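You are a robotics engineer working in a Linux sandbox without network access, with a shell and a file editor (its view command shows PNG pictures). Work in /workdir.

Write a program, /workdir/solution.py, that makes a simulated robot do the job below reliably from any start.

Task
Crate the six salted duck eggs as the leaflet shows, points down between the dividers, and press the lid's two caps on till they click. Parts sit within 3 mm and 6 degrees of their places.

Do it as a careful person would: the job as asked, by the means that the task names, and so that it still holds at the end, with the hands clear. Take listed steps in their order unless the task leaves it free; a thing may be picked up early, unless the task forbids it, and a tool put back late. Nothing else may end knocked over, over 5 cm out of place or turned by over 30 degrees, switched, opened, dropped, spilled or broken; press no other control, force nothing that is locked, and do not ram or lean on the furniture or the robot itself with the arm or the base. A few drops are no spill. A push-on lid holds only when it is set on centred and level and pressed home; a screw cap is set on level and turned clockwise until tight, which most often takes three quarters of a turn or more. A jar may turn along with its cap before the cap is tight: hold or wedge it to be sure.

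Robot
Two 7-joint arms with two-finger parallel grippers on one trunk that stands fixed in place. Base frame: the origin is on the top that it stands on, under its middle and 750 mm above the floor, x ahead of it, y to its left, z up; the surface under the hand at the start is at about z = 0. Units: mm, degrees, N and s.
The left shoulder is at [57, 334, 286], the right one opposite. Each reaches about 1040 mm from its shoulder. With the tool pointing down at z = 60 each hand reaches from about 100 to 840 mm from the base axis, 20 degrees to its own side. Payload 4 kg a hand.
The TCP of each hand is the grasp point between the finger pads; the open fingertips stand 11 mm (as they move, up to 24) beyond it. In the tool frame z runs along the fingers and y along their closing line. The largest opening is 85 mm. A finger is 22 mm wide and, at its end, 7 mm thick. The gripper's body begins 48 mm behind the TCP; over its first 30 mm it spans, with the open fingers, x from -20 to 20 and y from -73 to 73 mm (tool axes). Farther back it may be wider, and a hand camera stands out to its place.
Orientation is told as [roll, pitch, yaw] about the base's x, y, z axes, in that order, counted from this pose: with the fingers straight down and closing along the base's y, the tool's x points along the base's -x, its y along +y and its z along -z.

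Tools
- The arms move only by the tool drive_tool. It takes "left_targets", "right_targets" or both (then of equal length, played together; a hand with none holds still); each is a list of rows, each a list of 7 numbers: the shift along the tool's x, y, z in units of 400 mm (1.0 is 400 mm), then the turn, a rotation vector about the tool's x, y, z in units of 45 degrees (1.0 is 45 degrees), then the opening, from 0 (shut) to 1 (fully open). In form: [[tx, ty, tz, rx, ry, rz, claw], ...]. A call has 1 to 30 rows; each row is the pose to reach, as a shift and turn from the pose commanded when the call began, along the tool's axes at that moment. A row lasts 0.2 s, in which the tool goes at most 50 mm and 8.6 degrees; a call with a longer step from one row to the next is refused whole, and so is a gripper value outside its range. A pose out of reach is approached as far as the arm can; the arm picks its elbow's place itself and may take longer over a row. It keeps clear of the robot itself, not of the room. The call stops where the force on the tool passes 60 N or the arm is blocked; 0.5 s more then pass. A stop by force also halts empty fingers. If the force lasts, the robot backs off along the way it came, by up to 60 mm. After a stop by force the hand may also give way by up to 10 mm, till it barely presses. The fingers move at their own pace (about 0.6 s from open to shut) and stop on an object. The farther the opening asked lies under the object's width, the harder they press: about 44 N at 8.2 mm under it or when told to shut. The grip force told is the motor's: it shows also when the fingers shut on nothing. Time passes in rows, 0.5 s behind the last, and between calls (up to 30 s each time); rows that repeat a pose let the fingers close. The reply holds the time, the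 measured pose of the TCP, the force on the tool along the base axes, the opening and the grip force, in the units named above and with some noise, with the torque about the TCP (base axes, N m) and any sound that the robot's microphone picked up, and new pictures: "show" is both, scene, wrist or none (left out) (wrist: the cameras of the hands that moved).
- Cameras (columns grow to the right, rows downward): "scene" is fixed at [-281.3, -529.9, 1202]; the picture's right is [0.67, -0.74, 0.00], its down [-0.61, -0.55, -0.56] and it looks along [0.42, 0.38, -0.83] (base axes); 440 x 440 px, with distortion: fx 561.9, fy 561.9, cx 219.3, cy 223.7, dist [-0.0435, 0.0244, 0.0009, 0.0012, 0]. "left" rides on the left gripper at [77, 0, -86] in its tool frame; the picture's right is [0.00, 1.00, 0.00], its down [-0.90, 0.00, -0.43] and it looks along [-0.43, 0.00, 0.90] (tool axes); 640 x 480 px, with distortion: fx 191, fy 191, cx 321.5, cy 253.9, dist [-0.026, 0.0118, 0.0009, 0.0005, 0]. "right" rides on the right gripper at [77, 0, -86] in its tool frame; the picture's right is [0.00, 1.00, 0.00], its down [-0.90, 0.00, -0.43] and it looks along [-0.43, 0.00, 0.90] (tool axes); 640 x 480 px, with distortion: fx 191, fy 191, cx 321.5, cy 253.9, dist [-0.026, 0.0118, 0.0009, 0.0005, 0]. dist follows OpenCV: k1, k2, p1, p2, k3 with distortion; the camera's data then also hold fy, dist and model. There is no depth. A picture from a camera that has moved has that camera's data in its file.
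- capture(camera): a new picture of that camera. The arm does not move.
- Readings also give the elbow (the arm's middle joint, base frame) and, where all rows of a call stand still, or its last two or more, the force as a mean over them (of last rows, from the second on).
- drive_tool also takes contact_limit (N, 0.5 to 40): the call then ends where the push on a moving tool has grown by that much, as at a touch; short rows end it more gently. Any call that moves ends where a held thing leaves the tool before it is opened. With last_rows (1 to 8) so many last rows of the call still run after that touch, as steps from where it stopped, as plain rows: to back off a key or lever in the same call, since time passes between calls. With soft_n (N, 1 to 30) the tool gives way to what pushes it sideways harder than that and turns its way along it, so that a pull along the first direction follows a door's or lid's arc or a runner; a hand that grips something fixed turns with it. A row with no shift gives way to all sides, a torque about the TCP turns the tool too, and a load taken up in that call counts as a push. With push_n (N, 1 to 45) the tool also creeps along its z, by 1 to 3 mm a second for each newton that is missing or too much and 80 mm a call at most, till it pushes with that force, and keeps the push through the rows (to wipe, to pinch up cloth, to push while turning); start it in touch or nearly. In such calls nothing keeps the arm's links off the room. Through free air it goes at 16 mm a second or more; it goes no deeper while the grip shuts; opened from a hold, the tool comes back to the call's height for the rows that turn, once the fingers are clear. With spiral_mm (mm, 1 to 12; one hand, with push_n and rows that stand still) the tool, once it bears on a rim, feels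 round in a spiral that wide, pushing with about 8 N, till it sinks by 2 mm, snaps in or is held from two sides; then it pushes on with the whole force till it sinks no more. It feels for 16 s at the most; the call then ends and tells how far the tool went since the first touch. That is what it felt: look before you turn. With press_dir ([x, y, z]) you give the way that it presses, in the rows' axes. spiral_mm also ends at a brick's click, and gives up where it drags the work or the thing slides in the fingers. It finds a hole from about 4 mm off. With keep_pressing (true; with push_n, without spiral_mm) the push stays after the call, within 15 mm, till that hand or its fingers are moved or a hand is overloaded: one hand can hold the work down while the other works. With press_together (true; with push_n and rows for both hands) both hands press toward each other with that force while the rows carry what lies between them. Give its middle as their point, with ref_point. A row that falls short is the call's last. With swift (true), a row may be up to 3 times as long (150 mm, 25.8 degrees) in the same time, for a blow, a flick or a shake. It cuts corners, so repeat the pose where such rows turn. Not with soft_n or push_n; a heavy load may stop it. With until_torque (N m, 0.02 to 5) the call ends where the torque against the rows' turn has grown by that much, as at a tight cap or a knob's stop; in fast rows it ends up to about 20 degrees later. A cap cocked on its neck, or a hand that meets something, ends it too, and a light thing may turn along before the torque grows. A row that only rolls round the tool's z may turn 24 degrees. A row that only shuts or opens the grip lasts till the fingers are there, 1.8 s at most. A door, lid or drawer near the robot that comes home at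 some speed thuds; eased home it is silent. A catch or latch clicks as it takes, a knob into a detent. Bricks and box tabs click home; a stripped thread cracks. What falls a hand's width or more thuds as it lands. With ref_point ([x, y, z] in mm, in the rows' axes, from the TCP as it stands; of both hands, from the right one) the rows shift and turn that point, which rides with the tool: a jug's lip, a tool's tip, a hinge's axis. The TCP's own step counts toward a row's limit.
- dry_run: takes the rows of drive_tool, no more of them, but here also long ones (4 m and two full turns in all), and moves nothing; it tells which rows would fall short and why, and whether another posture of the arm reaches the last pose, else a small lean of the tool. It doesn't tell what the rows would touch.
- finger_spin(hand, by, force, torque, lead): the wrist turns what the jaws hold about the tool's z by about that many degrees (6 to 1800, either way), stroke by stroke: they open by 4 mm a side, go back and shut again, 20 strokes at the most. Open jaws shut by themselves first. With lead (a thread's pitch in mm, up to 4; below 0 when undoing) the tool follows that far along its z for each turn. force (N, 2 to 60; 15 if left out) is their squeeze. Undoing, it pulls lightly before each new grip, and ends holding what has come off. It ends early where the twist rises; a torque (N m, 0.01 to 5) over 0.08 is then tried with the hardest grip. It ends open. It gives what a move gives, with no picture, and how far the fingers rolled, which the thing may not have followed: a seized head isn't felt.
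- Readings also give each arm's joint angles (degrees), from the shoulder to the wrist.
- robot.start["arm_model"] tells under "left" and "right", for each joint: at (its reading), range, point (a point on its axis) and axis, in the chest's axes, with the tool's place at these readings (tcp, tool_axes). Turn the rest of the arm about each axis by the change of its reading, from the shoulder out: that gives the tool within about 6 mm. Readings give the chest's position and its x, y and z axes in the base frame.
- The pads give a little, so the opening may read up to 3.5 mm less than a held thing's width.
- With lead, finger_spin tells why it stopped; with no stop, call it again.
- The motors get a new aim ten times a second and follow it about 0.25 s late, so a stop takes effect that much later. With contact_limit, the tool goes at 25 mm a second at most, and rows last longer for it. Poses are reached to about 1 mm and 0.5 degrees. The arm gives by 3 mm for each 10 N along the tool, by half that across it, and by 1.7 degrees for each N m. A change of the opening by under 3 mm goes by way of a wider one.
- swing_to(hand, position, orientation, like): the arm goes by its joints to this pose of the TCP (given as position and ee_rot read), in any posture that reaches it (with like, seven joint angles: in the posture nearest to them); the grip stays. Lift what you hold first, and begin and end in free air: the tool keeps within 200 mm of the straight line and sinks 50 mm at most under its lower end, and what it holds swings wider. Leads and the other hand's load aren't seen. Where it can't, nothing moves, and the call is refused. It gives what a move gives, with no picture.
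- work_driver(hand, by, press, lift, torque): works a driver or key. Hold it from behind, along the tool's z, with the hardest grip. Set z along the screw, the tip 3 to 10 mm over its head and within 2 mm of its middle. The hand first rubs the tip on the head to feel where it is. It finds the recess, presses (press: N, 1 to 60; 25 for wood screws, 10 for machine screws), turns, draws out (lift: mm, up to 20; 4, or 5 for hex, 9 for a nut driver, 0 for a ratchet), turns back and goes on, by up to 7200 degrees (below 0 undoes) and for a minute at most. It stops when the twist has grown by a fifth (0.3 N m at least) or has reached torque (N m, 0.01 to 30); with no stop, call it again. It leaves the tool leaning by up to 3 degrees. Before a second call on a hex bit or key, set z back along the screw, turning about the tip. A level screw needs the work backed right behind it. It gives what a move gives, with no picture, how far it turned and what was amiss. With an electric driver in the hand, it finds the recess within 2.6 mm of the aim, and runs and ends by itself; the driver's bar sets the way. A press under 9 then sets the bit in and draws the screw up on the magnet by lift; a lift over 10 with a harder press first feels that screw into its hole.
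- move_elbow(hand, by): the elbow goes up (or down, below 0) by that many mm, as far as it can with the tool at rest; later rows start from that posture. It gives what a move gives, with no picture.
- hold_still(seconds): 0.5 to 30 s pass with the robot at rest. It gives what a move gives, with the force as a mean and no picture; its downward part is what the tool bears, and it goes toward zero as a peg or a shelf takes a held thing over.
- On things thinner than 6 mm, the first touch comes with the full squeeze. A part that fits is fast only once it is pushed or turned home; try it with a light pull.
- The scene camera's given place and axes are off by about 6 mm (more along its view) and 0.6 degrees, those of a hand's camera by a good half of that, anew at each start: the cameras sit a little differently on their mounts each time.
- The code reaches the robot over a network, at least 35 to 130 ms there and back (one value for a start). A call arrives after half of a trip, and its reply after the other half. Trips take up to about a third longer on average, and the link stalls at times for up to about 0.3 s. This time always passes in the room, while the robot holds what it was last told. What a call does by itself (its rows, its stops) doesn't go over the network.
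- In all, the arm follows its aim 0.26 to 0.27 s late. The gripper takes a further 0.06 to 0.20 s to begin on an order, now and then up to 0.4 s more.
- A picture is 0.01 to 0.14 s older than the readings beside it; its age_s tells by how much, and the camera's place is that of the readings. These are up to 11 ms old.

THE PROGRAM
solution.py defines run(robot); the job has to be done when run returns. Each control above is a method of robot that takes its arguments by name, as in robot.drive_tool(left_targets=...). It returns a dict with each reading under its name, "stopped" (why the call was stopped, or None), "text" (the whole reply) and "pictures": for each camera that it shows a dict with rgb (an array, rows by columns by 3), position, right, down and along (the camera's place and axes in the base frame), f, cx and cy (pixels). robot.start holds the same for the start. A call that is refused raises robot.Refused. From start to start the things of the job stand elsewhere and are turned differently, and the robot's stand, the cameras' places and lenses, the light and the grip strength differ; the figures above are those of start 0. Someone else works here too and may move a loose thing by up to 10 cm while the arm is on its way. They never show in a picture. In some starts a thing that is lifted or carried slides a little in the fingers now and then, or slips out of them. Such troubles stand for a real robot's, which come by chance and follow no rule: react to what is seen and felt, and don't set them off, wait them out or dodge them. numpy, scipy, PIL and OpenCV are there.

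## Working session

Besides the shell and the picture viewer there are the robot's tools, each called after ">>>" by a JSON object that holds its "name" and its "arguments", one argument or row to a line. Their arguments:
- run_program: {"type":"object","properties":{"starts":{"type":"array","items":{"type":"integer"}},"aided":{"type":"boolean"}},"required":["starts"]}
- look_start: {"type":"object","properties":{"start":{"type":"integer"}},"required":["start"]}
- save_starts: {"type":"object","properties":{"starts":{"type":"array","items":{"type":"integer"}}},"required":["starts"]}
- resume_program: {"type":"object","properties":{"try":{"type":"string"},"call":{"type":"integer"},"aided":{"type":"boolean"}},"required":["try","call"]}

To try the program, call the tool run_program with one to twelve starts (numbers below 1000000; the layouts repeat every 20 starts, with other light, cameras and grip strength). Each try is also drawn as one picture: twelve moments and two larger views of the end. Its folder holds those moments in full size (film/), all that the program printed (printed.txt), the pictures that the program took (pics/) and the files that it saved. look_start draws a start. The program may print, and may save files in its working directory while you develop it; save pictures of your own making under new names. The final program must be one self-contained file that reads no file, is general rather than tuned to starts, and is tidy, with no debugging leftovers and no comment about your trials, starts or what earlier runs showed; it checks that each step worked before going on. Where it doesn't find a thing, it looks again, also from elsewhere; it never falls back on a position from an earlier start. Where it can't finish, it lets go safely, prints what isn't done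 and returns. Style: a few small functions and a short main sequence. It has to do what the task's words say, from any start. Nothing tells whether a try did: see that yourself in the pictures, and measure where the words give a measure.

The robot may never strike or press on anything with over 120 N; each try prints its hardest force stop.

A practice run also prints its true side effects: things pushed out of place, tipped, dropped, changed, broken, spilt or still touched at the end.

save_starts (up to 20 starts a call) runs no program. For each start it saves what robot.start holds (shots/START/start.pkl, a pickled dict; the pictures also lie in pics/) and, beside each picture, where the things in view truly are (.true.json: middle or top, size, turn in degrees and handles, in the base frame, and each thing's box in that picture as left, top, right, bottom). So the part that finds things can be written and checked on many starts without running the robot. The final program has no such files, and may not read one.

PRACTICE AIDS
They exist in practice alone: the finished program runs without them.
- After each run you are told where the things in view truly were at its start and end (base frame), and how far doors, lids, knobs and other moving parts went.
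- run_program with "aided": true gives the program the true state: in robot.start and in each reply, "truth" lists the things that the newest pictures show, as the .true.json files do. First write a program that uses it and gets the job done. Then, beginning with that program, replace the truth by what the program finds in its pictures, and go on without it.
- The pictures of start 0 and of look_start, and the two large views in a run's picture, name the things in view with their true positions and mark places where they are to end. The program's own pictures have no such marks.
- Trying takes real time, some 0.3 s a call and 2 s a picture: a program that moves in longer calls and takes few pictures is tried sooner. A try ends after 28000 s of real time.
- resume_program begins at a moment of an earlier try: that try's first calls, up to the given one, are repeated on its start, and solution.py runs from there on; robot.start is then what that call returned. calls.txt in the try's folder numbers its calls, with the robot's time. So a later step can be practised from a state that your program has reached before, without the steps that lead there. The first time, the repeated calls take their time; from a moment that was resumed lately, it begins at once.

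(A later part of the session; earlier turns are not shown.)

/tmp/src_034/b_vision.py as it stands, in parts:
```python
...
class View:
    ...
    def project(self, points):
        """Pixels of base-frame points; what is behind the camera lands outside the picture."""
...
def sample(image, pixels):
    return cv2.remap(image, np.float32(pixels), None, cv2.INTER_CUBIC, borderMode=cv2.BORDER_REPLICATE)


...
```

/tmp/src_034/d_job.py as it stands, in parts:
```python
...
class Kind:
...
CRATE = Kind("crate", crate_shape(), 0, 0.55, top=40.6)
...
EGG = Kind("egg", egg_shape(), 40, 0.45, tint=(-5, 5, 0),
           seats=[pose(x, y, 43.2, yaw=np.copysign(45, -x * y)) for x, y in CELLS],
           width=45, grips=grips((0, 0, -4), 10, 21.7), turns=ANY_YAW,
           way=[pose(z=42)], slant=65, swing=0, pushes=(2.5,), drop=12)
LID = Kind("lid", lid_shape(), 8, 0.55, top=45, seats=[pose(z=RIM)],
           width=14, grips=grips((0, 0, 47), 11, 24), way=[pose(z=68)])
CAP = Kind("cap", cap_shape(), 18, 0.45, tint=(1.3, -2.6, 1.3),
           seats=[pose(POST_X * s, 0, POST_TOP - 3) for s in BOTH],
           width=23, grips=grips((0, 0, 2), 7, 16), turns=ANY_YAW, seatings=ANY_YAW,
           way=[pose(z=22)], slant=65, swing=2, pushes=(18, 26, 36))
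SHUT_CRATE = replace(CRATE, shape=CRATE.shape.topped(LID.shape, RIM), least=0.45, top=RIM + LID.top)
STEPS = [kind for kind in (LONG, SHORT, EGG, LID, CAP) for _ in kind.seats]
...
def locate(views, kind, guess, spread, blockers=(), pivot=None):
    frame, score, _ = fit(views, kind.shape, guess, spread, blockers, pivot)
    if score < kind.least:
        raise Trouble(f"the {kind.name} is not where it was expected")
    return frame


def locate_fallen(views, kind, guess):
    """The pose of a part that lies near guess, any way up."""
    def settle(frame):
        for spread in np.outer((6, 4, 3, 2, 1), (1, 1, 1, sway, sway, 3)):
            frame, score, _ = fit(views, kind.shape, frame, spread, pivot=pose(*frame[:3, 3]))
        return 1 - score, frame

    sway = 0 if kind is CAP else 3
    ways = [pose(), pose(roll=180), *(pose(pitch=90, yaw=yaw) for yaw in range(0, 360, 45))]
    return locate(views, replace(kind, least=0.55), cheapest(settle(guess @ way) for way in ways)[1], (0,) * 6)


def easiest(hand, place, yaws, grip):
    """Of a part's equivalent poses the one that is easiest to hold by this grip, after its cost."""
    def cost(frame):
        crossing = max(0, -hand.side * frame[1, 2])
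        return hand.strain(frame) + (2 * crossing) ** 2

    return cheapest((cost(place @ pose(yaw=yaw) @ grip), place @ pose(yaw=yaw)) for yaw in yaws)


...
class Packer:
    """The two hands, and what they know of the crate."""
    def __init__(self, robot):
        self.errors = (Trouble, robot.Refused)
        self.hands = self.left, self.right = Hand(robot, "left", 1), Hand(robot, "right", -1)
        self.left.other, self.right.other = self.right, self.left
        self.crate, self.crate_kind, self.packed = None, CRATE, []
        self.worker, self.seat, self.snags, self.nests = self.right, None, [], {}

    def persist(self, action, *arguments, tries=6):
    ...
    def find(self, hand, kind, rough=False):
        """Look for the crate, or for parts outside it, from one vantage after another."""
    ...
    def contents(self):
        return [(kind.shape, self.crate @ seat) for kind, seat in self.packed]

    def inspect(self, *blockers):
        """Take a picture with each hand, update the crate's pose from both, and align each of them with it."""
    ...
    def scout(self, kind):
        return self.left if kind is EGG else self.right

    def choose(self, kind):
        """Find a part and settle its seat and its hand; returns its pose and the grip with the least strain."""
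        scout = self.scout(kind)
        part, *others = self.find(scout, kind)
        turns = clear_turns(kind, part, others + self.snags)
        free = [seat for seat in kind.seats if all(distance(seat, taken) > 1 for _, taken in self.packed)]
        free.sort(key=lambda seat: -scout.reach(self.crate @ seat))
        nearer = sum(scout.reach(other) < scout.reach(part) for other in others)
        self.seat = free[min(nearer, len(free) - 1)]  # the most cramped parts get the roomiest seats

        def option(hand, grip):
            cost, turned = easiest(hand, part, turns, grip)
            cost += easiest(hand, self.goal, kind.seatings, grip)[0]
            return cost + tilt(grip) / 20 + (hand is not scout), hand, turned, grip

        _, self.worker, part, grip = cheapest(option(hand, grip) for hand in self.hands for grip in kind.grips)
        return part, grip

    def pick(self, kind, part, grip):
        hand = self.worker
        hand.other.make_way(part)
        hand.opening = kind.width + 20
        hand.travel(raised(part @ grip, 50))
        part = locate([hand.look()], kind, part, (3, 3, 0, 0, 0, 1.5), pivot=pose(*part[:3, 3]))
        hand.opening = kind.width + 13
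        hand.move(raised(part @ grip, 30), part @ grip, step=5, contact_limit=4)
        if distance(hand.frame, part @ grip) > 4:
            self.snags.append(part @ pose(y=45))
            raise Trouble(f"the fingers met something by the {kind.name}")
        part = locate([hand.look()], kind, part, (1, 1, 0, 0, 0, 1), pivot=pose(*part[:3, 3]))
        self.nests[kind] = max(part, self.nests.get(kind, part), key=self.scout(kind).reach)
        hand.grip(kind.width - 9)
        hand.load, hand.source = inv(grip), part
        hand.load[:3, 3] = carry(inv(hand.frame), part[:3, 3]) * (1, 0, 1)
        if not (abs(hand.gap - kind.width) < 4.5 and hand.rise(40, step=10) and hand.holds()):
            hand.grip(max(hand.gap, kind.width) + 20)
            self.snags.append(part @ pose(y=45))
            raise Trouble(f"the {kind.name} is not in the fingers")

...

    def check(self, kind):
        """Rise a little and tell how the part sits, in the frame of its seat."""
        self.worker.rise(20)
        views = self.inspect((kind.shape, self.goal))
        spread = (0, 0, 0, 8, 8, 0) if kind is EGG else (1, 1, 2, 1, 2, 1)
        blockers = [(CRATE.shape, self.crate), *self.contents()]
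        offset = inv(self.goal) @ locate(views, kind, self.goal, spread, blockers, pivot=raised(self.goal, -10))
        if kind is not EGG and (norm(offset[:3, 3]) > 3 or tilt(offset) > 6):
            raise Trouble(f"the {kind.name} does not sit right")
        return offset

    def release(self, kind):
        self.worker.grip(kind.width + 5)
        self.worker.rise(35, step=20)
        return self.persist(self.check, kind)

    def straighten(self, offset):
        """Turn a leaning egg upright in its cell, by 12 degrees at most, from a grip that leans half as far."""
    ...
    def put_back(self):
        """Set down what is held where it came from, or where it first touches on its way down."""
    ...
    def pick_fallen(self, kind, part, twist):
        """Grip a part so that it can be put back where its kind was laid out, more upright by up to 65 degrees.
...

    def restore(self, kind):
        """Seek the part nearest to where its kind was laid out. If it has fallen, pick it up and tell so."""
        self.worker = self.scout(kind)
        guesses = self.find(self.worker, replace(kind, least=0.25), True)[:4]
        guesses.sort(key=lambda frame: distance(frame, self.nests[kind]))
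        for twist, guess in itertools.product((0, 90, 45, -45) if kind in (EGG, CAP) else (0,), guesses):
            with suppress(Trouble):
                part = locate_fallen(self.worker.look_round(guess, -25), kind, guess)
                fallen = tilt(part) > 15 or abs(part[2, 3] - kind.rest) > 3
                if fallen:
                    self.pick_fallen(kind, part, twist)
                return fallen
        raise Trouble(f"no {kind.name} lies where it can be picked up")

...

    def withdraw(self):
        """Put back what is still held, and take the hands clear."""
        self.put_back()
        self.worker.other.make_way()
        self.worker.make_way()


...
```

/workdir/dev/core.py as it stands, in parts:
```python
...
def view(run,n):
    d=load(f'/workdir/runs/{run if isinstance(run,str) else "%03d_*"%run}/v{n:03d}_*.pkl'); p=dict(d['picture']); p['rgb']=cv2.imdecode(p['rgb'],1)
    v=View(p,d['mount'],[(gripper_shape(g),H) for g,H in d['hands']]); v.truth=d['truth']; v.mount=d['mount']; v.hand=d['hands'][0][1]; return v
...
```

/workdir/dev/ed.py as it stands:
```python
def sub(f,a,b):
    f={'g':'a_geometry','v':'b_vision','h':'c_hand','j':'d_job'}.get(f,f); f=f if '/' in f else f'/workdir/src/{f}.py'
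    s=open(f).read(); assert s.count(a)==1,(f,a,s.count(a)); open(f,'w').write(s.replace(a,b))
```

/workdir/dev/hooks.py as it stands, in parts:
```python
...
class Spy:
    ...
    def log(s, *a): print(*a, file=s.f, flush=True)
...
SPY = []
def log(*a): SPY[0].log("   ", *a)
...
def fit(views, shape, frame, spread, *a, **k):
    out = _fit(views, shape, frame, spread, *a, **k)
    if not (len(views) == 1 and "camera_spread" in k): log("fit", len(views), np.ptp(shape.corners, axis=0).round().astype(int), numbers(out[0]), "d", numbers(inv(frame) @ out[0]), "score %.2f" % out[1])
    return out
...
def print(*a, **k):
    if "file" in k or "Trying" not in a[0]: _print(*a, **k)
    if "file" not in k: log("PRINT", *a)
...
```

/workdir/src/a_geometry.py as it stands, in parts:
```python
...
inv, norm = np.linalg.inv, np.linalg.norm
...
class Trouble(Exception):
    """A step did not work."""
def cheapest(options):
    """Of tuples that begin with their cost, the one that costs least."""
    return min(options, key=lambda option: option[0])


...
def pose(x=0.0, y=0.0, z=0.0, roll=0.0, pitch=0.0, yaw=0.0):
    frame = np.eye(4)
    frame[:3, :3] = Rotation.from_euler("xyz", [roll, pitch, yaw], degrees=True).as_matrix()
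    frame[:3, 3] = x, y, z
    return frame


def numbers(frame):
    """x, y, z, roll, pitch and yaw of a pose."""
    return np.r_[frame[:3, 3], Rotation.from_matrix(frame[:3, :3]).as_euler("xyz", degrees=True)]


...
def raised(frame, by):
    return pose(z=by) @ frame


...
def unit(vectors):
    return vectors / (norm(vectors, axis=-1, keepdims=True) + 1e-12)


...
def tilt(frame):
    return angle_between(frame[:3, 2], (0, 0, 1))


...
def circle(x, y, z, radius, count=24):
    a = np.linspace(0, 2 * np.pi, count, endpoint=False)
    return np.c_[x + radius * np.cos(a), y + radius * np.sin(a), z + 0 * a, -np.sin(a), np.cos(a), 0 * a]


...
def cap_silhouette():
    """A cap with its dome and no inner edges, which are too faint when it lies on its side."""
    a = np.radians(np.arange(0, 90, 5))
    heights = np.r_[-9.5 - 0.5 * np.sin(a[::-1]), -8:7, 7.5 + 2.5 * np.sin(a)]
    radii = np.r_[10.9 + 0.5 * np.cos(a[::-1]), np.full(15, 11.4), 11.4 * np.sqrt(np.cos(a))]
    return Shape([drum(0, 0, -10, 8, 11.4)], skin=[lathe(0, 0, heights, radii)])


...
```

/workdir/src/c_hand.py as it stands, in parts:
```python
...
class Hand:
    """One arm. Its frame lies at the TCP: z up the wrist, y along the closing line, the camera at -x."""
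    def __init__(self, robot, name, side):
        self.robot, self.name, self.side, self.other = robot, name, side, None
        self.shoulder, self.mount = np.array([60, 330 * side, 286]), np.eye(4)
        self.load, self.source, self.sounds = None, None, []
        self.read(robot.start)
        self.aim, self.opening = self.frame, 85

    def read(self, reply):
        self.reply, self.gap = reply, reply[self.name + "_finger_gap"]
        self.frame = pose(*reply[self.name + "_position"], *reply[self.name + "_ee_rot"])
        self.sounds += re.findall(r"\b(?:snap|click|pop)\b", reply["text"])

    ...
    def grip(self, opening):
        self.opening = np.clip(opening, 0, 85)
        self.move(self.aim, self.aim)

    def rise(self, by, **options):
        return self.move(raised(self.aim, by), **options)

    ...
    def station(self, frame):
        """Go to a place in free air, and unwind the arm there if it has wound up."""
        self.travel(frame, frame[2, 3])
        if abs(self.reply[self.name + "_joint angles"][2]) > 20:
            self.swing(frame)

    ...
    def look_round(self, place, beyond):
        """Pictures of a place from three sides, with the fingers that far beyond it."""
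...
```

```bash
cd /workdir && cat > /tmp/e2.py <<'E'
exec(open('/workdir/dev/ed.py').read())
sub('h','[2]) > 20:','[2]) > 25:')
sub('j','''def locate_fallen(views, kind, guess):''','''def locate_fallen(views, kind, guess, blockers=()):''')
sub('j','''fit(views, kind.shape, frame, spread, pivot=pose(*frame[:3, 3]))
        return 1 - score, frame

    sway = 0 if kind is CAP else 3
''','''fit(views, shape, frame, spread, blockers, pose(*frame[:3, 3]))
        return 1 - score, frame

    shape, sway = (cap_silhouette(), 0) if kind is CAP else (kind.shape, 3)
''')
sub('j','''    return locate(views, replace(kind, least=0.55), cheapest(settle(guess @ way) for way in ways)[1], (0,) * 6)
''','''    _, best = cheapest(settle(guess @ way) for way in ways)
    return locate(views, replace(kind, shape=shape, least=0.55), best, (0,) * 6, blockers)


def right_way_round(views, cap, last):
    """A cap's ends look much alike. A dark middle shows the open one on top; on its side it points as it last did."""
    def red(view, radius):
        return sample(view.rgb, view.project(cap[:3, 3] + circle(0, 0, 10, radius)[None, :, :3]))[..., 0].mean()

    if np.median([red(view, 2) / red(view, 8.5) for view in views]) < 0.6:
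        return pose(*cap[:3, 3], roll=180)
    return cap @ pose(roll=180) if cap[:3, 2] @ (*last[:2, 2], 1) < -0.3 else cap
''')
sub('j','''        self.worker, self.seat, self.snags, self.nests = self.right, None, [], {}
''','''        self.worker, self.seat = self.right, None
        self.snags = []   # places where the fingers met something
        self.nests = {}   # for each kind, a place where one was laid out
        self.astray = []  # the kinds of the parts that were reached for and are not packed
''')
sub('j','''        part, *others = self.find(scout, kind)
        turns =''','''        part, *others = self.restore(kind) if kind in self.astray else self.find(scout, kind)
        turns =''')
sub('j','''        hand.opening = kind.width + 13
''','''        self.nests[kind] = max(part, self.nests.get(kind, part), key=self.scout(kind).reach)
        self.astray.append(kind)
        hand.opening = kind.width + 13
''')
sub('j','''        self.nests[kind] = max(part, self.nests.get(kind, part), key=self.scout(kind).reach)
        hand.grip(''','''        hand.grip(''')
s=open('/workdir/src/d_job.py').read()
a=s.index('    def restore(self, kind):'); b=s.index('    def withdraw(self):')
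s=s[:a]+'''    def examine(self, kind, guess):
        """Look at a part from three sides. Returns its pose if it stands ready; if it has fallen, picks it up."""
        hand = self.worker
        for twist in (0, 90, 45, -45) if kind in (EGG, CAP) else (0,):
            views = hand.look_round(guess, -25)
            part = locate_fallen(views, kind, guess)
            part = right_way_round(views, part, hand.source) if kind is CAP else part
            if tilt(part) < 15 and abs(part[2, 3] - kind.rest) < 3:
                return pose(*part[:2, 3], kind.rest, yaw=numbers(part)[5])
            with suppress(Trouble):
                return self.pick_fallen(kind, part, twist)
        raise Trouble(f"the {kind.name} cannot be picked up")

    def restore(self, kind, rounds=8):
        """Like find, but a close look makes sure of the first part; one that has fallen is set up again."""
        self.worker = self.scout(kind)
        guesses = self.find(self.worker, replace(kind, least=0.25), True)
        for guess in guesses[:4]:
            try:
                part = self.examine(kind, guess)
            except Trouble:
                continue
            if part is not None:
                return [part, *(other for other in guesses if other is not guess)]
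            self.put_back()
            if rounds > 1:
                return self.restore(kind, rounds - 1)
        return self.find(self.worker, kind)

    def deliver(self, kind):
        """Insert a part; one that would not go in is first put back, to be gripped afresh."""
        self.put_back()
        self.persist(self.insert, kind, tries=3)

    def pack(self, kind):
        self.persist(self.deliver, kind, tries=4)
        offset = self.release(kind)
        for _ in range(20):
            if kind is EGG and tilt(offset) > 3.5:
                self.straighten(offset)
                offset = self.release(kind)
        if tilt(offset) > 6:
            raise Trouble(f"the {kind.name} does not stand upright")
        self.packed.append((kind, self.seat))
        self.astray.remove(kind)
        self.snags.clear()
        if kind is LID:
            self.crate_kind = SHUT_CRATE

'''+s[b:]
open('/workdir/src/d_job.py','w').write(s)
sub('h','self.load, self.source, self.sounds = None, None, []','self.load, self.source, self.sounds = np.eye(4), np.eye(4), []')
E
python3 /tmp/e2.py; python3 - <<'E'
import glob,re,numpy as np
S=[]
for f in glob.glob('/workdir/runs/03[34]*/log.txt'):
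    L=open(f).read().split('\n')
    for i,l in enumerate(L):
        if 'RESULT egg' in l: S.append((float(L[i-1].split()[-1]),float(l.split()[-1])))
S=np.array(S); print(len(S),np.sort(S[:,0])[:25],np.percentile(S[:,0],[25,50,75])); print(S[S[:,1]>6].T)
E
```

```text
229 [0.57 0.58 0.58 0.6  0.6  0.61 0.61 0.61 0.61 0.62 0.62 0.62 0.62 0.62
 0.63 0.63 0.63 0.63 0.63 0.63 0.63 0.63 0.63 0.64 0.64] [0.67 0.71 0.76]
[[ 0.77  0.75  0.68  0.73  0.68  0.82  0.67  0.8   0.68  0.67  0.81  0.74
   0.7   0.73  0.71  0.76  0.66  0.77  0.75  0.64  0.67  0.7   0.74  0.76
   0.68  0.74  0.81  0.79  0.7   0.63  0.69  0.72  0.69  0.75  0.64  0.75
   0.64  0.69  0.65  0.6   0.73  0.76  0.66  0.73  0.77  0.7   0.7   0.67
   0.66  0.61  0.57  0.75  0.71  0.67  0.67  0.65  0.78  0.66  0.77  0.69
   0.69  0.82  0.65  0.69  0.79  0.58  0.62  0.63  0.75]
 [11.4  14.8   9.1  10.1  10.6  13.2  11.8  11.1  11.7  10.3   8.9   6.8
  12.   12.3   6.2  17.7  11.1  10.6   9.1  12.7  10.5   6.5  10.1  10.
  15.5  14.9  11.8   7.2  11.7  12.8  11.1  10.4  10.    9.6  12.5  14.
  13.3   8.2  15.9  14.4  21.5  14.2   9.7  11.   10.3  11.4   9.   11.9
  11.6  11.6  10.5  12.1  13.4   7.4   6.1  10.5  10.6   7.7  11.7   7.4
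  12.2  10.3  11.3  10.1  11.4  22.1  15.7  11.3  11.3 ]]
```

```bash
cd /workdir && cat > /tmp/e3.py <<'E'
exec(open('/workdir/dev/ed.py').read())
s=open('/workdir/src/d_job.py').read()
a=s.index('    def check(self, kind):'); b=s.index('    def release(self, kind):')
s=s[:a]+'''    def check(self, kind):
        """Rise a little and tell how the part sits, in the frame of its seat."""
        self.worker.rise(20)
        views = self.inspect((kind.shape, self.goal))
        blockers = [(CRATE.shape, self.crate), *self.contents()]
        if kind is EGG:
            return egg_offset(views, self.goal, blockers)
        offset = inv(self.goal) @ locate(views, kind, self.goal, (1, 1, 2, 1, 2, 1), blockers, raised(self.goal, -10))
        if norm(offset[:3, 3]) > 3 or tilt(offset) > 6:
            raise Trouble(f"the {kind.name} does not sit right")
        return offset

'''+s[b:]
open('/workdir/src/d_job.py','w').write(s)
sub('j','''def easiest(hand,''','''def egg_offset(views, seat, blockers):
    """How an egg leans in its cell, in the frame of its seat."""
    egg, score, _ = fit(views, EGG.shape, seat, (0, 0, 0, 8, 8, 0), blockers, raised(seat, -10))
    offset = inv(seat) @ (egg if score > 0.55 else locate_fallen(views, EGG, seat, blockers))
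    lean = unit(np.cross((0, 0, 1), offset[:3, 2])) * tilt(offset)
    offset[:3, :3] = Rotation.from_rotvec(lean, degrees=True).as_matrix()
    return offset


def easiest(hand,''')
E
python3 /tmp/e3.py; cat > dev/x_slip.py <<'E'

# deliberate slips: the first carry of these steps
SLIPS = {5 + int(np.random.default_rng().integers(4)), 10, 11}
_travel = Hand.travel
_pick = Packer.pick
ARM = []
def pick(self, kind, part, grip):
    _pick(self, kind, part, grip)
    if len(self.packed) in SLIPS and kind in STEPS: SLIPS.remove(len(self.packed)); ARM.append((self.worker, kind))
Packer.pick = pick
def travel(hand, *a):
    if not (ARM and ARM[0][0] is hand): return _travel(hand, *a)
    kind = ARM.pop()[1]; robot = hand.robot; rng = np.random.default_rng()
    class R:
        def drive_tool(s, **kw):
            rows = kw[hand.name + "_targets"]; k = min(len(rows), int(rng.integers(4, 10 if kind is EGG else 15))); rows = [list(r) for r in (rows + rows[-1:] * 3)[:k + 3]]
            for r in rows[k:]: r[6] = (kind.width + 12) / 85
            hand.read(robot.drive_tool(**{hand.name + "_targets": rows})); hand.robot = robot; hand.aim = hand.frame; hand.opening = kind.width + 12
            raise Trouble("%s dropped at row %d" % (kind.name, k))
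    hand.robot = R(); _travel(hand, *a)
Hand.travel = travel
_pf = Packer.pick_fallen
def pick_fallen(self, kind, f, twist):
    t = min(SPY[0].truth, key=lambda t: norm(f[:3, 3] - t["centre"]) + 999 * (not t["name"].endswith(kind.name)))
    s = "PRINT pf %s %s t%.0f/%d e%.0f tw%d" % (kind.name, f[:3, 3].astype(int), tilt(f), t["tilt"], norm(f[:3, 3] - t["centre"]), twist)
    try: _pf(self, kind, f, twist); log(s, "ok", "%.0f" % tilt(self.worker.load))
    except Trouble as t: log(s, str(t)[4:30]); raise
Packer.pick_fallen = pick_fallen
E
dev/B dev/x_slip.py
```

```text
(no output)
```

>>> {"name": "run_program", "arguments": {
  "starts": [113,131,130,117,126,103,105,100],
  "aided": true
}}

```text
start 113: the program ran to its end; ended at 1401 s after 689 calls; force stops 0; side effects: none; picture: runs/035_start113/film.png
truly, at the start (base frame, mm): egg crate middle [270.0, 79.0, 51.0], turned -84.0 degrees; salted duck egg middle [213.0, 390.0, 40.0], turned -85.0 degrees; salted duck egg middle [221.0, 291.0, 40.0], turned -85.0 degrees; salted duck egg middle [298.0, 397.0, 40.0], turned -85.0 degrees; salted duck egg middle [306.0, 297.0, 40.0], turned -85.0 degrees; salted duck egg middle [383.0, 404.0, 40.0], turned -85.0 degrees; salted duck egg middle [390.0, 304.0, 40.0], turned -85.0 degrees; long divider middle [227.0, -221.0, 29.0], turned -88.0 degrees; short divider middle [171.0, -198.0, 29.0], turned 2.0 degrees; short divider middle [176.0, -329.0, 29.0], turned 2.0 degrees; slatted lid middle [374.0, -256.0, 43.0], turned -88.0 degrees; post cap middle [208.0, -353.0, 18.0], turned 60.0 degrees; post cap middle [273.0, -370.0, 18.0], turned -88.0 degrees; egg crate leaflet middle [596.0, 59.0, 133.0], turned -90.0 degrees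; egg board middle [317.0, 348.0, 15.0], turned -86.0 degrees; crate parts board middle [304.0, -259.0, 15.0], turned -88.0 degrees
truly, at the end (base frame, mm): egg crate middle [266.0, 75.0, 51.0], turned -84.0 degrees; salted duck egg middle [237.0, 72.0, 43.0], turned -84.0 degrees; salted duck egg middle [301.0, 20.0, 44.0], turned -60.0 degrees; salted duck egg middle [243.0, 15.0, 43.0], turned 66.0 degrees; salted duck egg middle [295.0, 78.0, 43.0], turned 6.0 degrees; salted duck egg middle [290.0, 136.0, 43.0], turned -144.0 degrees; salted duck egg middle [231.0, 130.0, 43.0], turned 155.0 degrees; long divider middle [266.0, 75.0, 30.0], turned -84.0 degrees; short divider middle [263.0, 104.0, 30.0], turned 96.0 degrees; short divider middle [269.0, 46.0, 30.0], turned 96.0 degrees; slatted lid middle [266.0, 75.0, 76.0], turned -84.0 degrees; post cap middle [269.0, -49.0, 10.0], turned 132.0 degrees; post cap middle [256.0, 173.0, 98.0], turned -141.0 degrees; egg board middle [318.0, 348.0, 15.0], turned -85.0 degrees; crate parts board middle [304.0, -259.0, 15.0], turned -88.0 degrees; egg crate leaflet middle [596.0, 59.0, 133.0], turned -90.0 degrees
Stopped: the right hand was stopped on its way. Not done: cap

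start 131: the program ran to its end; ended at 1264 s after 653 calls; force stops 0; side effects: none; picture: runs/035_start131/film.png
truly, at the start (base frame, mm): egg crate middle [236.0, 51.0, 51.0], turned -90.0 degrees; salted duck egg middle [219.0, 378.0, 40.0], turned -88.0 degrees; salted duck egg middle [223.0, 278.0, 40.0], turned -88.0 degrees; salted duck egg middle [304.0, 381.0, 40.0], turned -88.0 degrees; salted duck egg middle [308.0, 281.0, 40.0], turned -88.0 degrees; salted duck egg middle [389.0, 384.0, 40.0], turned -88.0 degrees; salted duck egg middle [393.0, 284.0, 40.0], turned -88.0 degrees; long divider middle [239.0, -196.0, 29.0], turned -88.0 degrees; short divider middle [183.0, -172.0, 29.0], turned 2.0 degrees; short divider middle [188.0, -304.0, 29.0], turned 2.0 degrees; slatted lid middle [386.0, -230.0, 43.0], turned -88.0 degrees; post cap middle [239.0, -321.0, 18.0], turned -88.0 degrees; post cap middle [293.0, -315.0, 18.0], turned 129.0 degrees; egg crate leaflet middle [598.0, 72.0, 133.0], turned -90.0 degrees; crate parts board middle [316.0, -233.0, 15.0], turned -88.0 degrees; egg board middle [321.0, 332.0, 15.0], turned -88.0 degrees
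truly, at the end (base frame, mm): egg crate middle [235.0, 49.0, 51.0], turned -91.0 degrees; salted duck egg middle [263.0, -9.0, 44.0], turned -103.0 degrees; salted duck egg middle [205.0, -8.0, 43.0], turned -33.0 degrees; salted duck egg middle [264.0, 49.0, 43.0], turned -62.0 degrees; salted duck egg middle [205.0, 50.0, 43.0], turned -92.0 degrees; salted duck egg middle [265.0, 107.0, 43.0], turned -152.0 degrees; salted duck egg middle [206.0, 108.0, 43.0], turned 149.0 degrees; long divider middle [234.0, 50.0, 30.0], turned -91.0 degrees; short divider middle [235.0, 78.0, 30.0], turned 89.0 degrees; short divider middle [234.0, 21.0, 30.0], turned -91.0 degrees; slatted lid middle [234.0, 49.0, 76.0], turned -91.0 degrees; post cap middle [348.0, 241.0, 19.0], turned -10.0 degrees; post cap middle [233.0, -49.0, 98.0], turned 47.0 degrees; egg board middle [322.0, 331.0, 15.0], turned -88.0 degrees; crate parts board middle [315.0, -233.0, 15.0], turned -88.0 degrees; egg crate leaflet middle [598.0, 72.0, 133.0], turned -90.0 degrees
Stopped: no cap is to be seen. Not done: cap

start 130: the program ran to its end; ended at 694 s after 347 calls; force stops 0; side effects: none; picture: runs/035_start130/film.png
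truly, at the start (base frame, mm): egg crate middle [269.0, 26.0, 51.0], turned 9.0 degrees; salted duck egg middle [225.0, 358.0, 40.0], turned -92.0 degrees; salted duck egg middle [221.0, 258.0, 40.0], turned -92.0 degrees; salted duck egg middle [310.0, 355.0, 40.0], turned -92.0 degrees; salted duck egg middle [306.0, 255.0, 40.0], turned -92.0 degrees; salted duck egg middle [395.0, 351.0, 40.0], turned -92.0 degrees; salted duck egg middle [391.0, 252.0, 40.0], turned -92.0 degrees; long divider middle [229.0, -265.0, 29.0], turned -98.0 degrees; short divider middle [178.0, -232.0, 29.0], turned -8.0 degrees; short divider middle [161.0, -363.0, 29.0], turned -8.0 degrees; slatted lid middle [368.0, -324.0, 43.0], turned -98.0 degrees; post cap middle [208.0, -388.0, 18.0], turned -98.0 degrees; post cap middle [249.0, -419.0, 18.0], turned -98.0 degrees; egg crate leaflet middle [596.0, 3.0, 133.0], turned -91.0 degrees; crate parts board middle [298.0, -314.0, 15.0], turned -98.0 degrees; egg board middle [323.0, 304.0, 15.0], turned -92.0 degrees
truly, at the end (base frame, mm): egg crate middle [269.0, 25.0, 51.0], turned 9.0 degrees; salted duck egg middle [225.0, 358.0, 40.0], turned -92.0 degrees; salted duck egg middle [221.0, 258.0, 40.0], turned -92.0 degrees; salted duck egg middle [310.0, 355.0, 40.0], turned -92.0 degrees; salted duck egg middle [306.0, 255.0, 40.0], turned -92.0 degrees; salted duck egg middle [395.0, 351.0, 40.0], turned -92.0 degrees; salted duck egg middle [391.0, 252.0, 40.0], turned -92.0 degrees; long divider middle [269.0, 26.0, 30.0], turned 9.0 degrees; short divider middle [146.0, -256.0, 17.0], turned 159.0 degrees; short divider middle [297.0, 31.0, 30.0], turned 9.0 degrees; slatted lid middle [368.0, -324.0, 43.0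], turned -97.0 degrees; post cap middle [208.0, -388.0, 18.0], turned -97.0 degrees; post cap middle [250.0, -419.0, 18.0], turned -97.0 degrees; egg board middle [323.0, 304.0, 15.0], turned -92.0 degrees; crate parts board middle [298.0, -314.0, 15.0], turned -97.0 degrees; egg crate leaflet middle [596.0, 3.0, 133.0], turned -91.0 degrees
Stopped: no short divider is to be seen. Not done: short divider, egg, egg, egg, egg, egg, egg, lid, cap, cap

start 117: the program ran to its end; ended at 1686 s after 834 calls; force stops 0; side effects: none; picture: runs/035_start117/film.png
truly, at the start (base frame, mm): egg crate middle [265.0, 133.0, 51.0], turned -113.0 degrees; salted duck egg middle [213.0, 459.0, 40.0], turned -82.0 degrees; salted duck egg middle [227.0, 360.0, 40.0], turned -82.0 degrees; salted duck egg middle [297.0, 471.0, 40.0], turned -82.0 degrees; salted duck egg middle [311.0, 372.0, 40.0], turned -82.0 degrees; salted duck egg middle [381.0, 482.0, 40.0], turned -82.0 degrees; salted duck egg middle [395.0, 383.0, 40.0], turned -82.0 degrees; long divider middle [245.0, -117.0, 29.0], turned -88.0 degrees; short divider middle [189.0, -93.0, 29.0], turned 2.0 degrees; short divider middle [193.0, -225.0, 29.0], turned 2.0 degrees; slatted lid middle [391.0, -153.0, 43.0], turned -88.0 degrees; post cap middle [243.0, -242.0, 18.0], turned -88.0 degrees; post cap middle [289.0, -266.0, 18.0], turned -88.0 degrees; egg board middle [319.0, 423.0, 15.0], turned -82.0 degrees; egg crate leaflet middle [595.0, 159.0, 133.0], turned -90.0 degrees; crate parts board middle [321.0, -155.0, 15.0], turned -88.0 degrees
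truly, at the end (base frame, mm): egg crate middle [264.0, 133.0, 51.0], turned -113.0 degrees; salted duck egg middle [268.0, 68.0, 43.0], turned 35.0 degrees; salted duck egg middle [259.0, 198.0, 43.0], turned -24.0 degrees; salted duck egg middle [214.0, 91.0, 43.0], turned -174.0 degrees; salted duck egg middle [291.0, 121.0, 44.0], turned 72.0 degrees; salted duck egg middle [314.0, 175.0, 43.0], turned -173.0 degrees; salted duck egg middle [237.0, 145.0, 43.0], turned 97.0 degrees; long divider middle [264.0, 133.0, 30.0], turned -113.0 degrees; short divider middle [253.0, 106.0, 30.0], turned 67.0 degrees; short divider middle [275.0, 160.0, 30.0], turned 67.0 degrees; slatted lid middle [264.0, 133.0, 76.0], turned -113.0 degrees; post cap middle [23.0, 259.0, 10.0], turned -34.0 degrees; post cap middle [302.0, 223.0, 98.0], turned -166.0 degrees; egg board middle [318.0, 423.0, 15.0], turned -82.0 degrees; crate parts board middle [321.0, -155.0, 15.0], turned -88.0 degrees; egg crate leaflet middle [595.0, 159.0, 133.0], turned -90.0 degrees
Stopped: no cap is to be seen. Not done: cap

start 126: the program ran to its end; ended at 1080 s after 551 calls; force stops 0; side effects: none; picture: runs/035_start126/film.png
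truly, at the start (base frame, mm): egg crate middle [294.0, 33.0, 51.0], turned -98.0 degrees; salted duck egg middle [219.0, 358.0, 40.0], turned -92.0 degrees; salted duck egg middle [216.0, 258.0, 40.0], turned -92.0 degrees; salted duck egg middle [304.0, 355.0, 40.0], turned -92.0 degrees; salted duck egg middle [301.0, 255.0, 40.0], turned -92.0 degrees; salted duck egg middle [389.0, 352.0, 40.0], turned -92.0 degrees; salted duck egg middle [386.0, 252.0, 40.0], turned -92.0 degrees; long divider middle [221.0, -272.0, 29.0], turned -87.0 degrees; short divider middle [165.0, -249.0, 29.0], turned 3.0 degrees; short divider middle [171.0, -381.0, 29.0], turned 3.0 degrees; slatted lid middle [368.0, -305.0, 43.0], turned -87.0 degrees; post cap middle [222.0, -397.0, 18.0], turned -87.0 degrees; post cap middle [268.0, -420.0, 18.0], turned -87.0 degrees; egg crate leaflet middle [596.0, 9.0, 133.0], turned -90.0 degrees; crate parts board middle [298.0, -308.0, 15.0], turned -87.0 degrees; egg board middle [318.0, 304.0, 15.0], turned -92.0 degrees
truly, at the end (base frame, mm): egg crate middle [291.0, 34.0, 51.0], turned -98.0 degrees; salted duck egg middle [313.0, -27.0, 43.0], turned -127.0 degrees; salted duck egg middle [254.0, -19.0, 43.0], turned 24.0 degrees; salted duck egg middle [270.0, 96.0, 43.0], turned -8.0 degrees; salted duck egg middle [329.0, 88.0, 44.0], turned 5.0 degrees; salted duck egg middle [262.0, 38.0, 44.0], turned 123.0 degrees; salted duck egg middle [321.0, 30.0, 43.0], turned -129.0 degrees; long divider middle [292.0, 35.0, 30.0], turned -98.0 degrees; short divider middle [288.0, 5.0, 30.0], turned 82.0 degrees; short divider middle [296.0, 63.0, 30.0], turned -98.0 degrees; slatted lid middle [291.0, 34.0, 76.0], turned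 -98.0 degrees; post cap middle [305.0, 131.0, 98.0], turned -68.0 degrees; post cap middle [278.0, -63.0, 98.0], turned -20.0 degrees; egg board middle [317.0, 304.0, 15.0], turned -92.0 degrees; crate parts board middle [298.0, -308.0, 15.0], turned -87.0 degrees; egg crate leaflet middle [596.0, 9.0, 133.0], turned -90.0 degrees
The crate is packed and both caps have clicked.

start 103: the program ran to its end; ended at 810 s after 393 calls; force stops 0; side effects: none; picture: runs/035_start103/film.png
truly, at the start (base frame, mm): egg crate middle [349.0, 114.0, 51.0], turned -125.0 degrees; salted duck egg middle [275.0, 437.0, 40.0], turned -92.0 degrees; salted duck egg middle [270.0, 338.0, 40.0], turned -92.0 degrees; salted duck egg middle [360.0, 434.0, 40.0], turned -92.0 degrees; salted duck egg middle [355.0, 334.0, 40.0], turned -92.0 degrees; salted duck egg middle [444.0, 430.0, 40.0], turned -92.0 degrees; salted duck egg middle [440.0, 330.0, 40.0], turned -92.0 degrees; long divider middle [288.0, -173.0, 29.0], turned -96.0 degrees; short divider middle [236.0, -142.0, 29.0], turned -6.0 degrees; short divider middle [223.0, -273.0, 29.0], turned -6.0 degrees; slatted lid middle [430.0, -216.0, 43.0], turned -91.0 degrees; post cap middle [270.0, -297.0, 18.0], turned -96.0 degrees; post cap middle [313.0, -327.0, 18.0], turned -96.0 degrees; crate parts board middle [358.0, -221.0, 15.0], turned -96.0 degrees; egg board middle [372.0, 383.0, 15.0], turned -92.0 degrees; egg crate leaflet middle [646.0, 109.0, 133.0], turned -90.0 degrees
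truly, at the end (base frame, mm): egg crate middle [414.0, 46.0, 51.0], turned -126.0 degrees; salted duck egg middle [472.0, 76.0, 44.0], turned 33.0 degrees; salted duck egg middle [405.0, -19.0, 44.0], turned 36.0 degrees; salted duck egg middle [357.0, 16.0, 43.0], turned 171.0 degrees; salted duck egg middle [438.0, 29.0, 44.0], turned 180.0 degrees; salted duck egg middle [444.0, 432.0, 41.0], turned -91.0 degrees; salted duck egg middle [425.0, 112.0, 44.0], turned -81.0 degrees; long divider middle [415.0, 46.0, 30.0], turned -126.0 degrees; short divider middle [398.0, 22.0, 30.0], turned 54.0 degrees; short divider middle [432.0, 69.0, 30.0], turned 55.0 degrees; slatted lid middle [431.0, -216.0, 43.0], turned -91.0 degrees; post cap middle [271.0, -297.0, 18.0], turned -96.0 degrees; post cap middle [314.0, -327.0, 18.0], turned -96.0 degrees; egg board middle [371.0, 383.0, 15.0], turned -92.0 degrees; crate parts board middle [360.0, -221.0, 15.0], turned -96.0 degrees; egg crate leaflet middle [646.0, 109.0, 133.0], turned -90.0 degrees
Stopped: the left hand was stopped on its way. Not done: egg, egg, lid, cap, cap

start 105: the program ran to its end; ended at 852 s after 468 calls; force stops 0; side effects: none; picture: runs/035_start105/film.png
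truly, at the start (base frame, mm): egg crate middle [291.0, 125.0, 51.0], turned -73.0 degrees; salted duck egg middle [230.0, 465.0, 40.0], turned -90.0 degrees; salted duck egg middle [230.0, 365.0, 40.0], turned -90.0 degrees; salted duck egg middle [315.0, 465.0, 40.0], turned -90.0 degrees; salted duck egg middle [315.0, 365.0, 40.0], turned -90.0 degrees; salted duck egg middle [400.0, 465.0, 40.0], turned -90.0 degrees; salted duck egg middle [400.0, 365.0, 40.0], turned -90.0 degrees; long divider middle [243.0, -123.0, 29.0], turned -89.0 degrees; short divider middle [188.0, -98.0, 29.0], turned 1.0 degrees; short divider middle [190.0, -230.0, 29.0], turned 1.0 degrees; slatted lid middle [389.0, -160.0, 43.0], turned -89.0 degrees; post cap middle [240.0, -248.0, 18.0], turned -89.0 degrees; post cap middle [299.0, -278.0, 18.0], turned -156.0 degrees; egg board middle [330.0, 415.0, 15.0], turned -90.0 degrees; crate parts board middle [319.0, -162.0, 15.0], turned -89.0 degrees; egg crate leaflet middle [596.0, 159.0, 133.0], turned -90.0 degrees
truly, at the end (base frame, mm): egg crate middle [290.0, 123.0, 51.0], turned -73.0 degrees; salted duck egg middle [278.0, 59.0, 43.0], turned 136.0 degrees; salted duck egg middle [335.0, 76.0, 44.0], turned -89.0 degrees; salted duck egg middle [674.0, 575.0, 22.0], turned 46.0 degrees; salted duck egg middle [318.0, 132.0, 44.0], turned 1.0 degrees; salted duck egg middle [245.0, 170.0, 43.0], turned -44.0 degrees; salted duck egg middle [301.0, 188.0, 44.0], turned -123.0 degrees; long divider middle [290.0, 124.0, 30.0], turned -73.0 degrees; short divider middle [299.0, 96.0, 30.0], turned 107.0 degrees; short divider middle [281.0, 151.0, 30.0], turned 107.0 degrees; slatted lid middle [389.0, -160.0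, 43.0], turned -89.0 degrees; post cap middle [240.0, -248.0, 18.0], turned -89.0 degrees; post cap middle [299.0, -278.0, 18.0], turned -156.0 degrees; egg board middle [329.0, 414.0, 15.0], turned -90.0 degrees; crate parts board middle [319.0, -162.0, 15.0], turned -89.0 degrees; egg crate leaflet middle [596.0, 159.0, 133.0], turned -90.0 degrees
Stopped: no egg is to be seen. Not done: egg, lid, cap, cap

start 100: the program ran to its end; ended at 863 s after 503 calls; force stops 0; side effects: none; picture: runs/035_start100/film.png
truly, at the start (base frame, mm): egg crate middle [282.0, 41.0, 51.0], turned -95.0 degrees; salted duck egg middle [225.0, 384.0, 40.0], turned -94.0 degrees; salted duck egg middle [219.0, 284.0, 40.0], turned -94.0 degrees; salted duck egg middle [310.0, 378.0, 40.0], turned -94.0 degrees; salted duck egg middle [304.0, 279.0, 40.0], turned -94.0 degrees; salted duck egg middle [395.0, 373.0, 40.0], turned -94.0 degrees; salted duck egg middle [388.0, 273.0, 40.0], turned -94.0 degrees; long divider middle [255.0, -205.0, 29.0], turned -90.0 degrees; short divider middle [200.0, -179.0, 29.0], turned 0.0 degrees; short divider middle [200.0, -311.0, 29.0], turned 0.0 degrees; slatted lid middle [400.0, -245.0, 43.0], turned -90.0 degrees; post cap middle [250.0, -330.0, 18.0], turned -90.0 degrees; post cap middle [295.0, -355.0, 18.0], turned -90.0 degrees; egg crate leaflet middle [596.0, 59.0, 133.0], turned -90.0 degrees; crate parts board middle [330.0, -245.0, 15.0], turned -90.0 degrees; egg board middle [322.0, 327.0, 15.0], turned -94.0 degrees
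truly, at the end (base frame, mm): egg crate middle [282.0, 42.0, 51.0], turned -94.0 degrees; salted duck egg middle [248.0, -13.0, 43.0], turned -33.0 degrees; salted duck egg middle [307.0, -18.0, 43.0], turned -67.0 degrees; salted duck egg middle [311.0, 40.0, 43.0], turned -154.0 degrees; salted duck egg middle [312.0, 101.0, 47.0], turned 61.0 degrees; salted duck egg middle [257.0, 102.0, 43.0], turned -63.0 degrees; salted duck egg middle [252.0, 45.0, 43.0], turned 147.0 degrees; long divider middle [282.0, 42.0, 30.0], turned -94.0 degrees; short divider middle [279.0, 13.0, 30.0], turned 86.0 degrees; short divider middle [284.0, 72.0, 30.0], turned 86.0 degrees; slatted lid middle [402.0, -245.0, 43.0], turned -90.0 degrees; post cap middle [251.0, -330.0, 18.0], turned -90.0 degrees; post cap middle [296.0, -355.0, 18.0], turned -90.0 degrees; egg board middle [323.0, 327.0, 15.0], turned -93.0 degrees; crate parts board middle [332.0, -245.0, 15.0], turned -90.0 degrees; egg crate leaflet middle [596.0, 59.0, 133.0], turned -90.0 degrees
Stopped: no egg is to be seen. Not done: egg, lid, cap, cap
```

```bash
cd /workdir; cp -r src /tmp/src_035; cat > dev/P <<'E'
#!/usr/bin/env python3
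"compact trouble list: P RUNNO [start]"
import sys,re,glob,itertools
for f in sorted(glob.glob(f'/workdir/runs/{int(sys.argv[1]):03d}_start{"".join(sys.argv[2:]) or "*"}/log.txt')):
    out=[]; n=0
    for l in open(f):
        l=l.strip()
        if l[:1].isdigit(): n=l.split()[0]
        if 'left the tool' in l: out.append((n,'SLIP'))
        elif m:=re.search(r'would meet the (\w+)|joint \d at its end|passed its|blocked|REFUSED',l):
            if 'move_' not in l: out.append((n,'<'+m.group(0).replace('would meet the ','')+'>'))
        if 'PRINT' in l and 'packed' not in l: out.append((n,re.sub(r'PRINT |Trying again: |the | is to be| on its way| Not done.*| was| is| it| where','',l)[:60]))
        if 'FINAL' in l: out.append((n,l))
    o=[]
    for k,g in itertools.groupby(out,key=lambda e:e[1]):
        g=list(g); o.append(f'@{g[0][0]} {k}'+(f' x{len(g)}' if len(g)>1 else ''))
    print(f.split('/')[3][9:]+':','; '.join(o if len(o)<26 else o[:22]+['...']+o[-2:]))
E
chmod +x dev/P; dev/P 35 | sed -E 's/ +/ /g; s/; @[0-9]+ FINAL.*//'
```

```text
100: @206 egg dropped at row 9; @221 pf egg [309 378 45] t178/0 e5 tw0 ok 178; @332 pf egg [394 372 40] t85/81 e1 tw0 ok 65; @391 no egg seen x11; @502 Stopped: no egg seen.
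103: @255 egg dropped at row 8; @274 left hand stopped x10; @388 Stopped: left hand stopped.
105: @230 egg dropped at row 8; @245 pf egg [229 464 45] t178/0 e6 tw0 ok 172; @266 pf egg [314 361 40] t68/71 e1 tw0 ok 78; @284 pf egg [393 465 41] t68/69 e1 tw0 ok 48; @303 pf egg [399 464 46] t177/3 e5 tw0 egg not ex; @357 no egg seen x11; @467 Stopped: no egg seen.
113: @211 egg not in fingers; @227 pf egg [212 390 38] t15/10 e3 tw0 ok 35; @326 egg dropped at row 6; @386 pf egg [399 192 21] t77/76 e1 tw0 ok 57; @474 cap dropped at row 4; @525 pf cap [ 225 -183 18] t90/90 e1 tw0 ok 70; @546 cap dropped at row 12; @558 right hand stopped x10; @688 Stopped: right hand stopped.
117: @180 egg dropped at row 5; @340 pf egg [157 186 21] t78/76 e1 tw0 egg cannot be gripped as ; @346 pf egg [157 185 21] t78/76 e1 tw90 egg cannot be gripped as; @359 egg not expected x5; @459 pf egg [156 186 21] t79/76 e1 tw0 egg not ex; @465 pf egg [156 185 21] t76/76 e1 tw90 egg cannot be gripped as; @471 pf egg [157 186 21] t78/76 e1 tw45 egg cannot be gripped as; @488 egg not expected x2; @526 pf egg [156 186 21] t77/76 e1 tw0 ok 57; @600 cap dropped at row 10; @647 pf cap [337 16 10] t90/87 e1 tw0 fingers met something by ; @660 pf cap [337 17 11] t90/87 e2 tw90 ok 90; @679 pf cap [ 288 -266 19] t90/87 e1 tw0 ok 110; @699 pf cap [ 279 -251 19] t90/90 e1 tw0 ok 70; @721 cap dropped at row 11; @733 no cap seen x10; @833 Stopped: no cap seen.
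126: @198 egg dropped at row 7; @280 pf egg [257 258 30] t87/91 e1 tw0 fingers met something by ; @286 pf egg [257 258 30] t88/91 e1 tw90 egg cannot be gripped as; @292 pf egg [257 258 31] t88/91 e1 tw45 egg cannot be gripped as; @298 pf egg [257 258 30] t87/91 e1 tw-45 egg cannot be gripped a; @308 pf egg [257 258 30] t88/91 e1 tw0 fingers met something by ; @314 pf egg [257 258 31] t88/91 e1 tw90 egg cannot be gripped as; @320 pf egg [257 258 30] t88/91 e1 tw45 egg cannot be gripped as; @326 pf egg [256 258 30] t88/91 e1 tw-45 egg cannot be gripped a; @380 pf egg [256 258 30] t86/91 e1 tw0 ok 66; @466 cap dropped at row 5; @518 cap dropped at row 10
130: @67 SLIP; @67 right hand stopped; @119 no short divider seen x11; @346 Stopped: no short divider seen.
131: @251 egg dropped at row 5; @298 pf egg [313 182 21] t71/76 e1 tw0 fingers met something by ; @311 pf egg [313 182 21] t73/76 e1 tw90 ok 73; @330 pf egg [394 283 40] t78/81 e1 tw0 ok 58; @349 pf egg [395 280 40] t18/17 e1 tw0 ok 0; @436 cap dropped at row 4; @454 pf cap [ 220 -295 20] t180/180 e2 tw0 ok 150; @506 pf cap [ 238 -312 19] t180/180 e2 tw0 ok 150; @523 pf cap [ 293 -306 17] t180/180 e0 tw0 cap not ex; @541 cap dropped at row 13; @552 no cap seen x10; @652 Stopped: no cap seen.
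```

```bash
cd /workdir && export X='fit 3|220 130|TRUE|fit 1' W=230; dev/L 035_start103 270 276 | sed -E 's/ F \[[^]]*\]//'; echo; dev/L 035_start113 555 559 | sed -E 's/ F \[[^]]*\]//'; echo; sed -n '/^64 /,/^70 /p' runs/035_start130/log.txt | sed -E 's/ j \[[^]]*\]//' | grep -v "fit 1" | cut -c1-170
```

```text
271 drive l 495.8  [445.0, 429.7, 58.8] [0.2, 0.2, -163.9] g 44.3 38.4
272 drive l 497.4  [444.1, 427.8, 98.3] [0.3, 0.3, -163.9] g 44.3 38.3
273 drive l 500.1  [420.6, 110.5, 177.1] [-0.1, -0.1, -170.4] g 44.3 38.2
274 drive l 503.3 cl6 [425.6, 110.2, 122.7] [0.1, 0.0, -170.4] g 44.3 38.1 row 13 (left hand): TOUCH
    PRINT Trying again: the left hand was stopped on its way
275 drive l 505.6  [380.0, 333.1, 197.0] [0.4, -0.1, -179.8] g 44.3 36.9
276 swing l 508.4  [381.0, 330.0, 199.9] [-0.2, -0.1, -179.8] g 44.3 36.8

555 drive r 1057.7  [299.3, -290.5, 229.6] [0.1, -12.2, 179.7] g 85.2 0.1
557 drive r 1061.4  [273.3, -51.1, 161.0] [0.1, 0.0, -119.8] g 43.4 0.2
558 drive r 1064.4 cl6 [272.3, -52.5, 107.9] [-0.1, 0.0, -119.9] g 43.4 0.4 row 12 (right hand): TOUCH
    PRINT Trying again: the right hand was stopped on its way
559 drive r 1068.0  [299.7, -291.3, 228.3] [-0.1, -11.9, 179.8] g 43.4 0.1

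64 capture right
65 drive r 144.8  [181.2, -205.2, 55.8] [0.1, 20.0, 83.0] F [1.4, 0.5, 0.8] g 3.8 28.1
      TRUE short divider (178.0, -231.0, 29.0) 0 -7.0 
      INHAND short divider [-15.3  -0.  -34.1] 0
66 drive r 146.5  [180.9, -205.3, 95.0] [0.1, 19.9, 83.1] F [-0.4, -0.3, -0.5] g 3.8 28.3
      TRUE short divider (177.0, -231.0, 68.0) 0 -7.0 
      INHAND short divider [-15.2   0.7 -34.2] 0
67 drive r 149.0  [194.9, -160.6, 186.0] [0.1, 9.5, 127.2] F [0.1, -0.1, 0.1] g 0.0 24.5 heard: thud stopped in row 10 (right hand): the held thing left the tool; the com
      TRUE short divider (146.0, -256.0, 17.0) 90 159.0 MOVED@67
    PRINT Trying again: the right hand was stopped on its way
68 drive r 151.9  [300.5, -291.1, 230.3] [-0.2, -12.3, -180.0] F [-0.9, -0.4, -0.2] g 0.0 24.3
69 swing r 157.8  [299.7, -290.5, 229.9] [0.1, -11.8, 179.8] F [0.0, 0.0, 0.2] g 0.0 24.2
70 capture right
```

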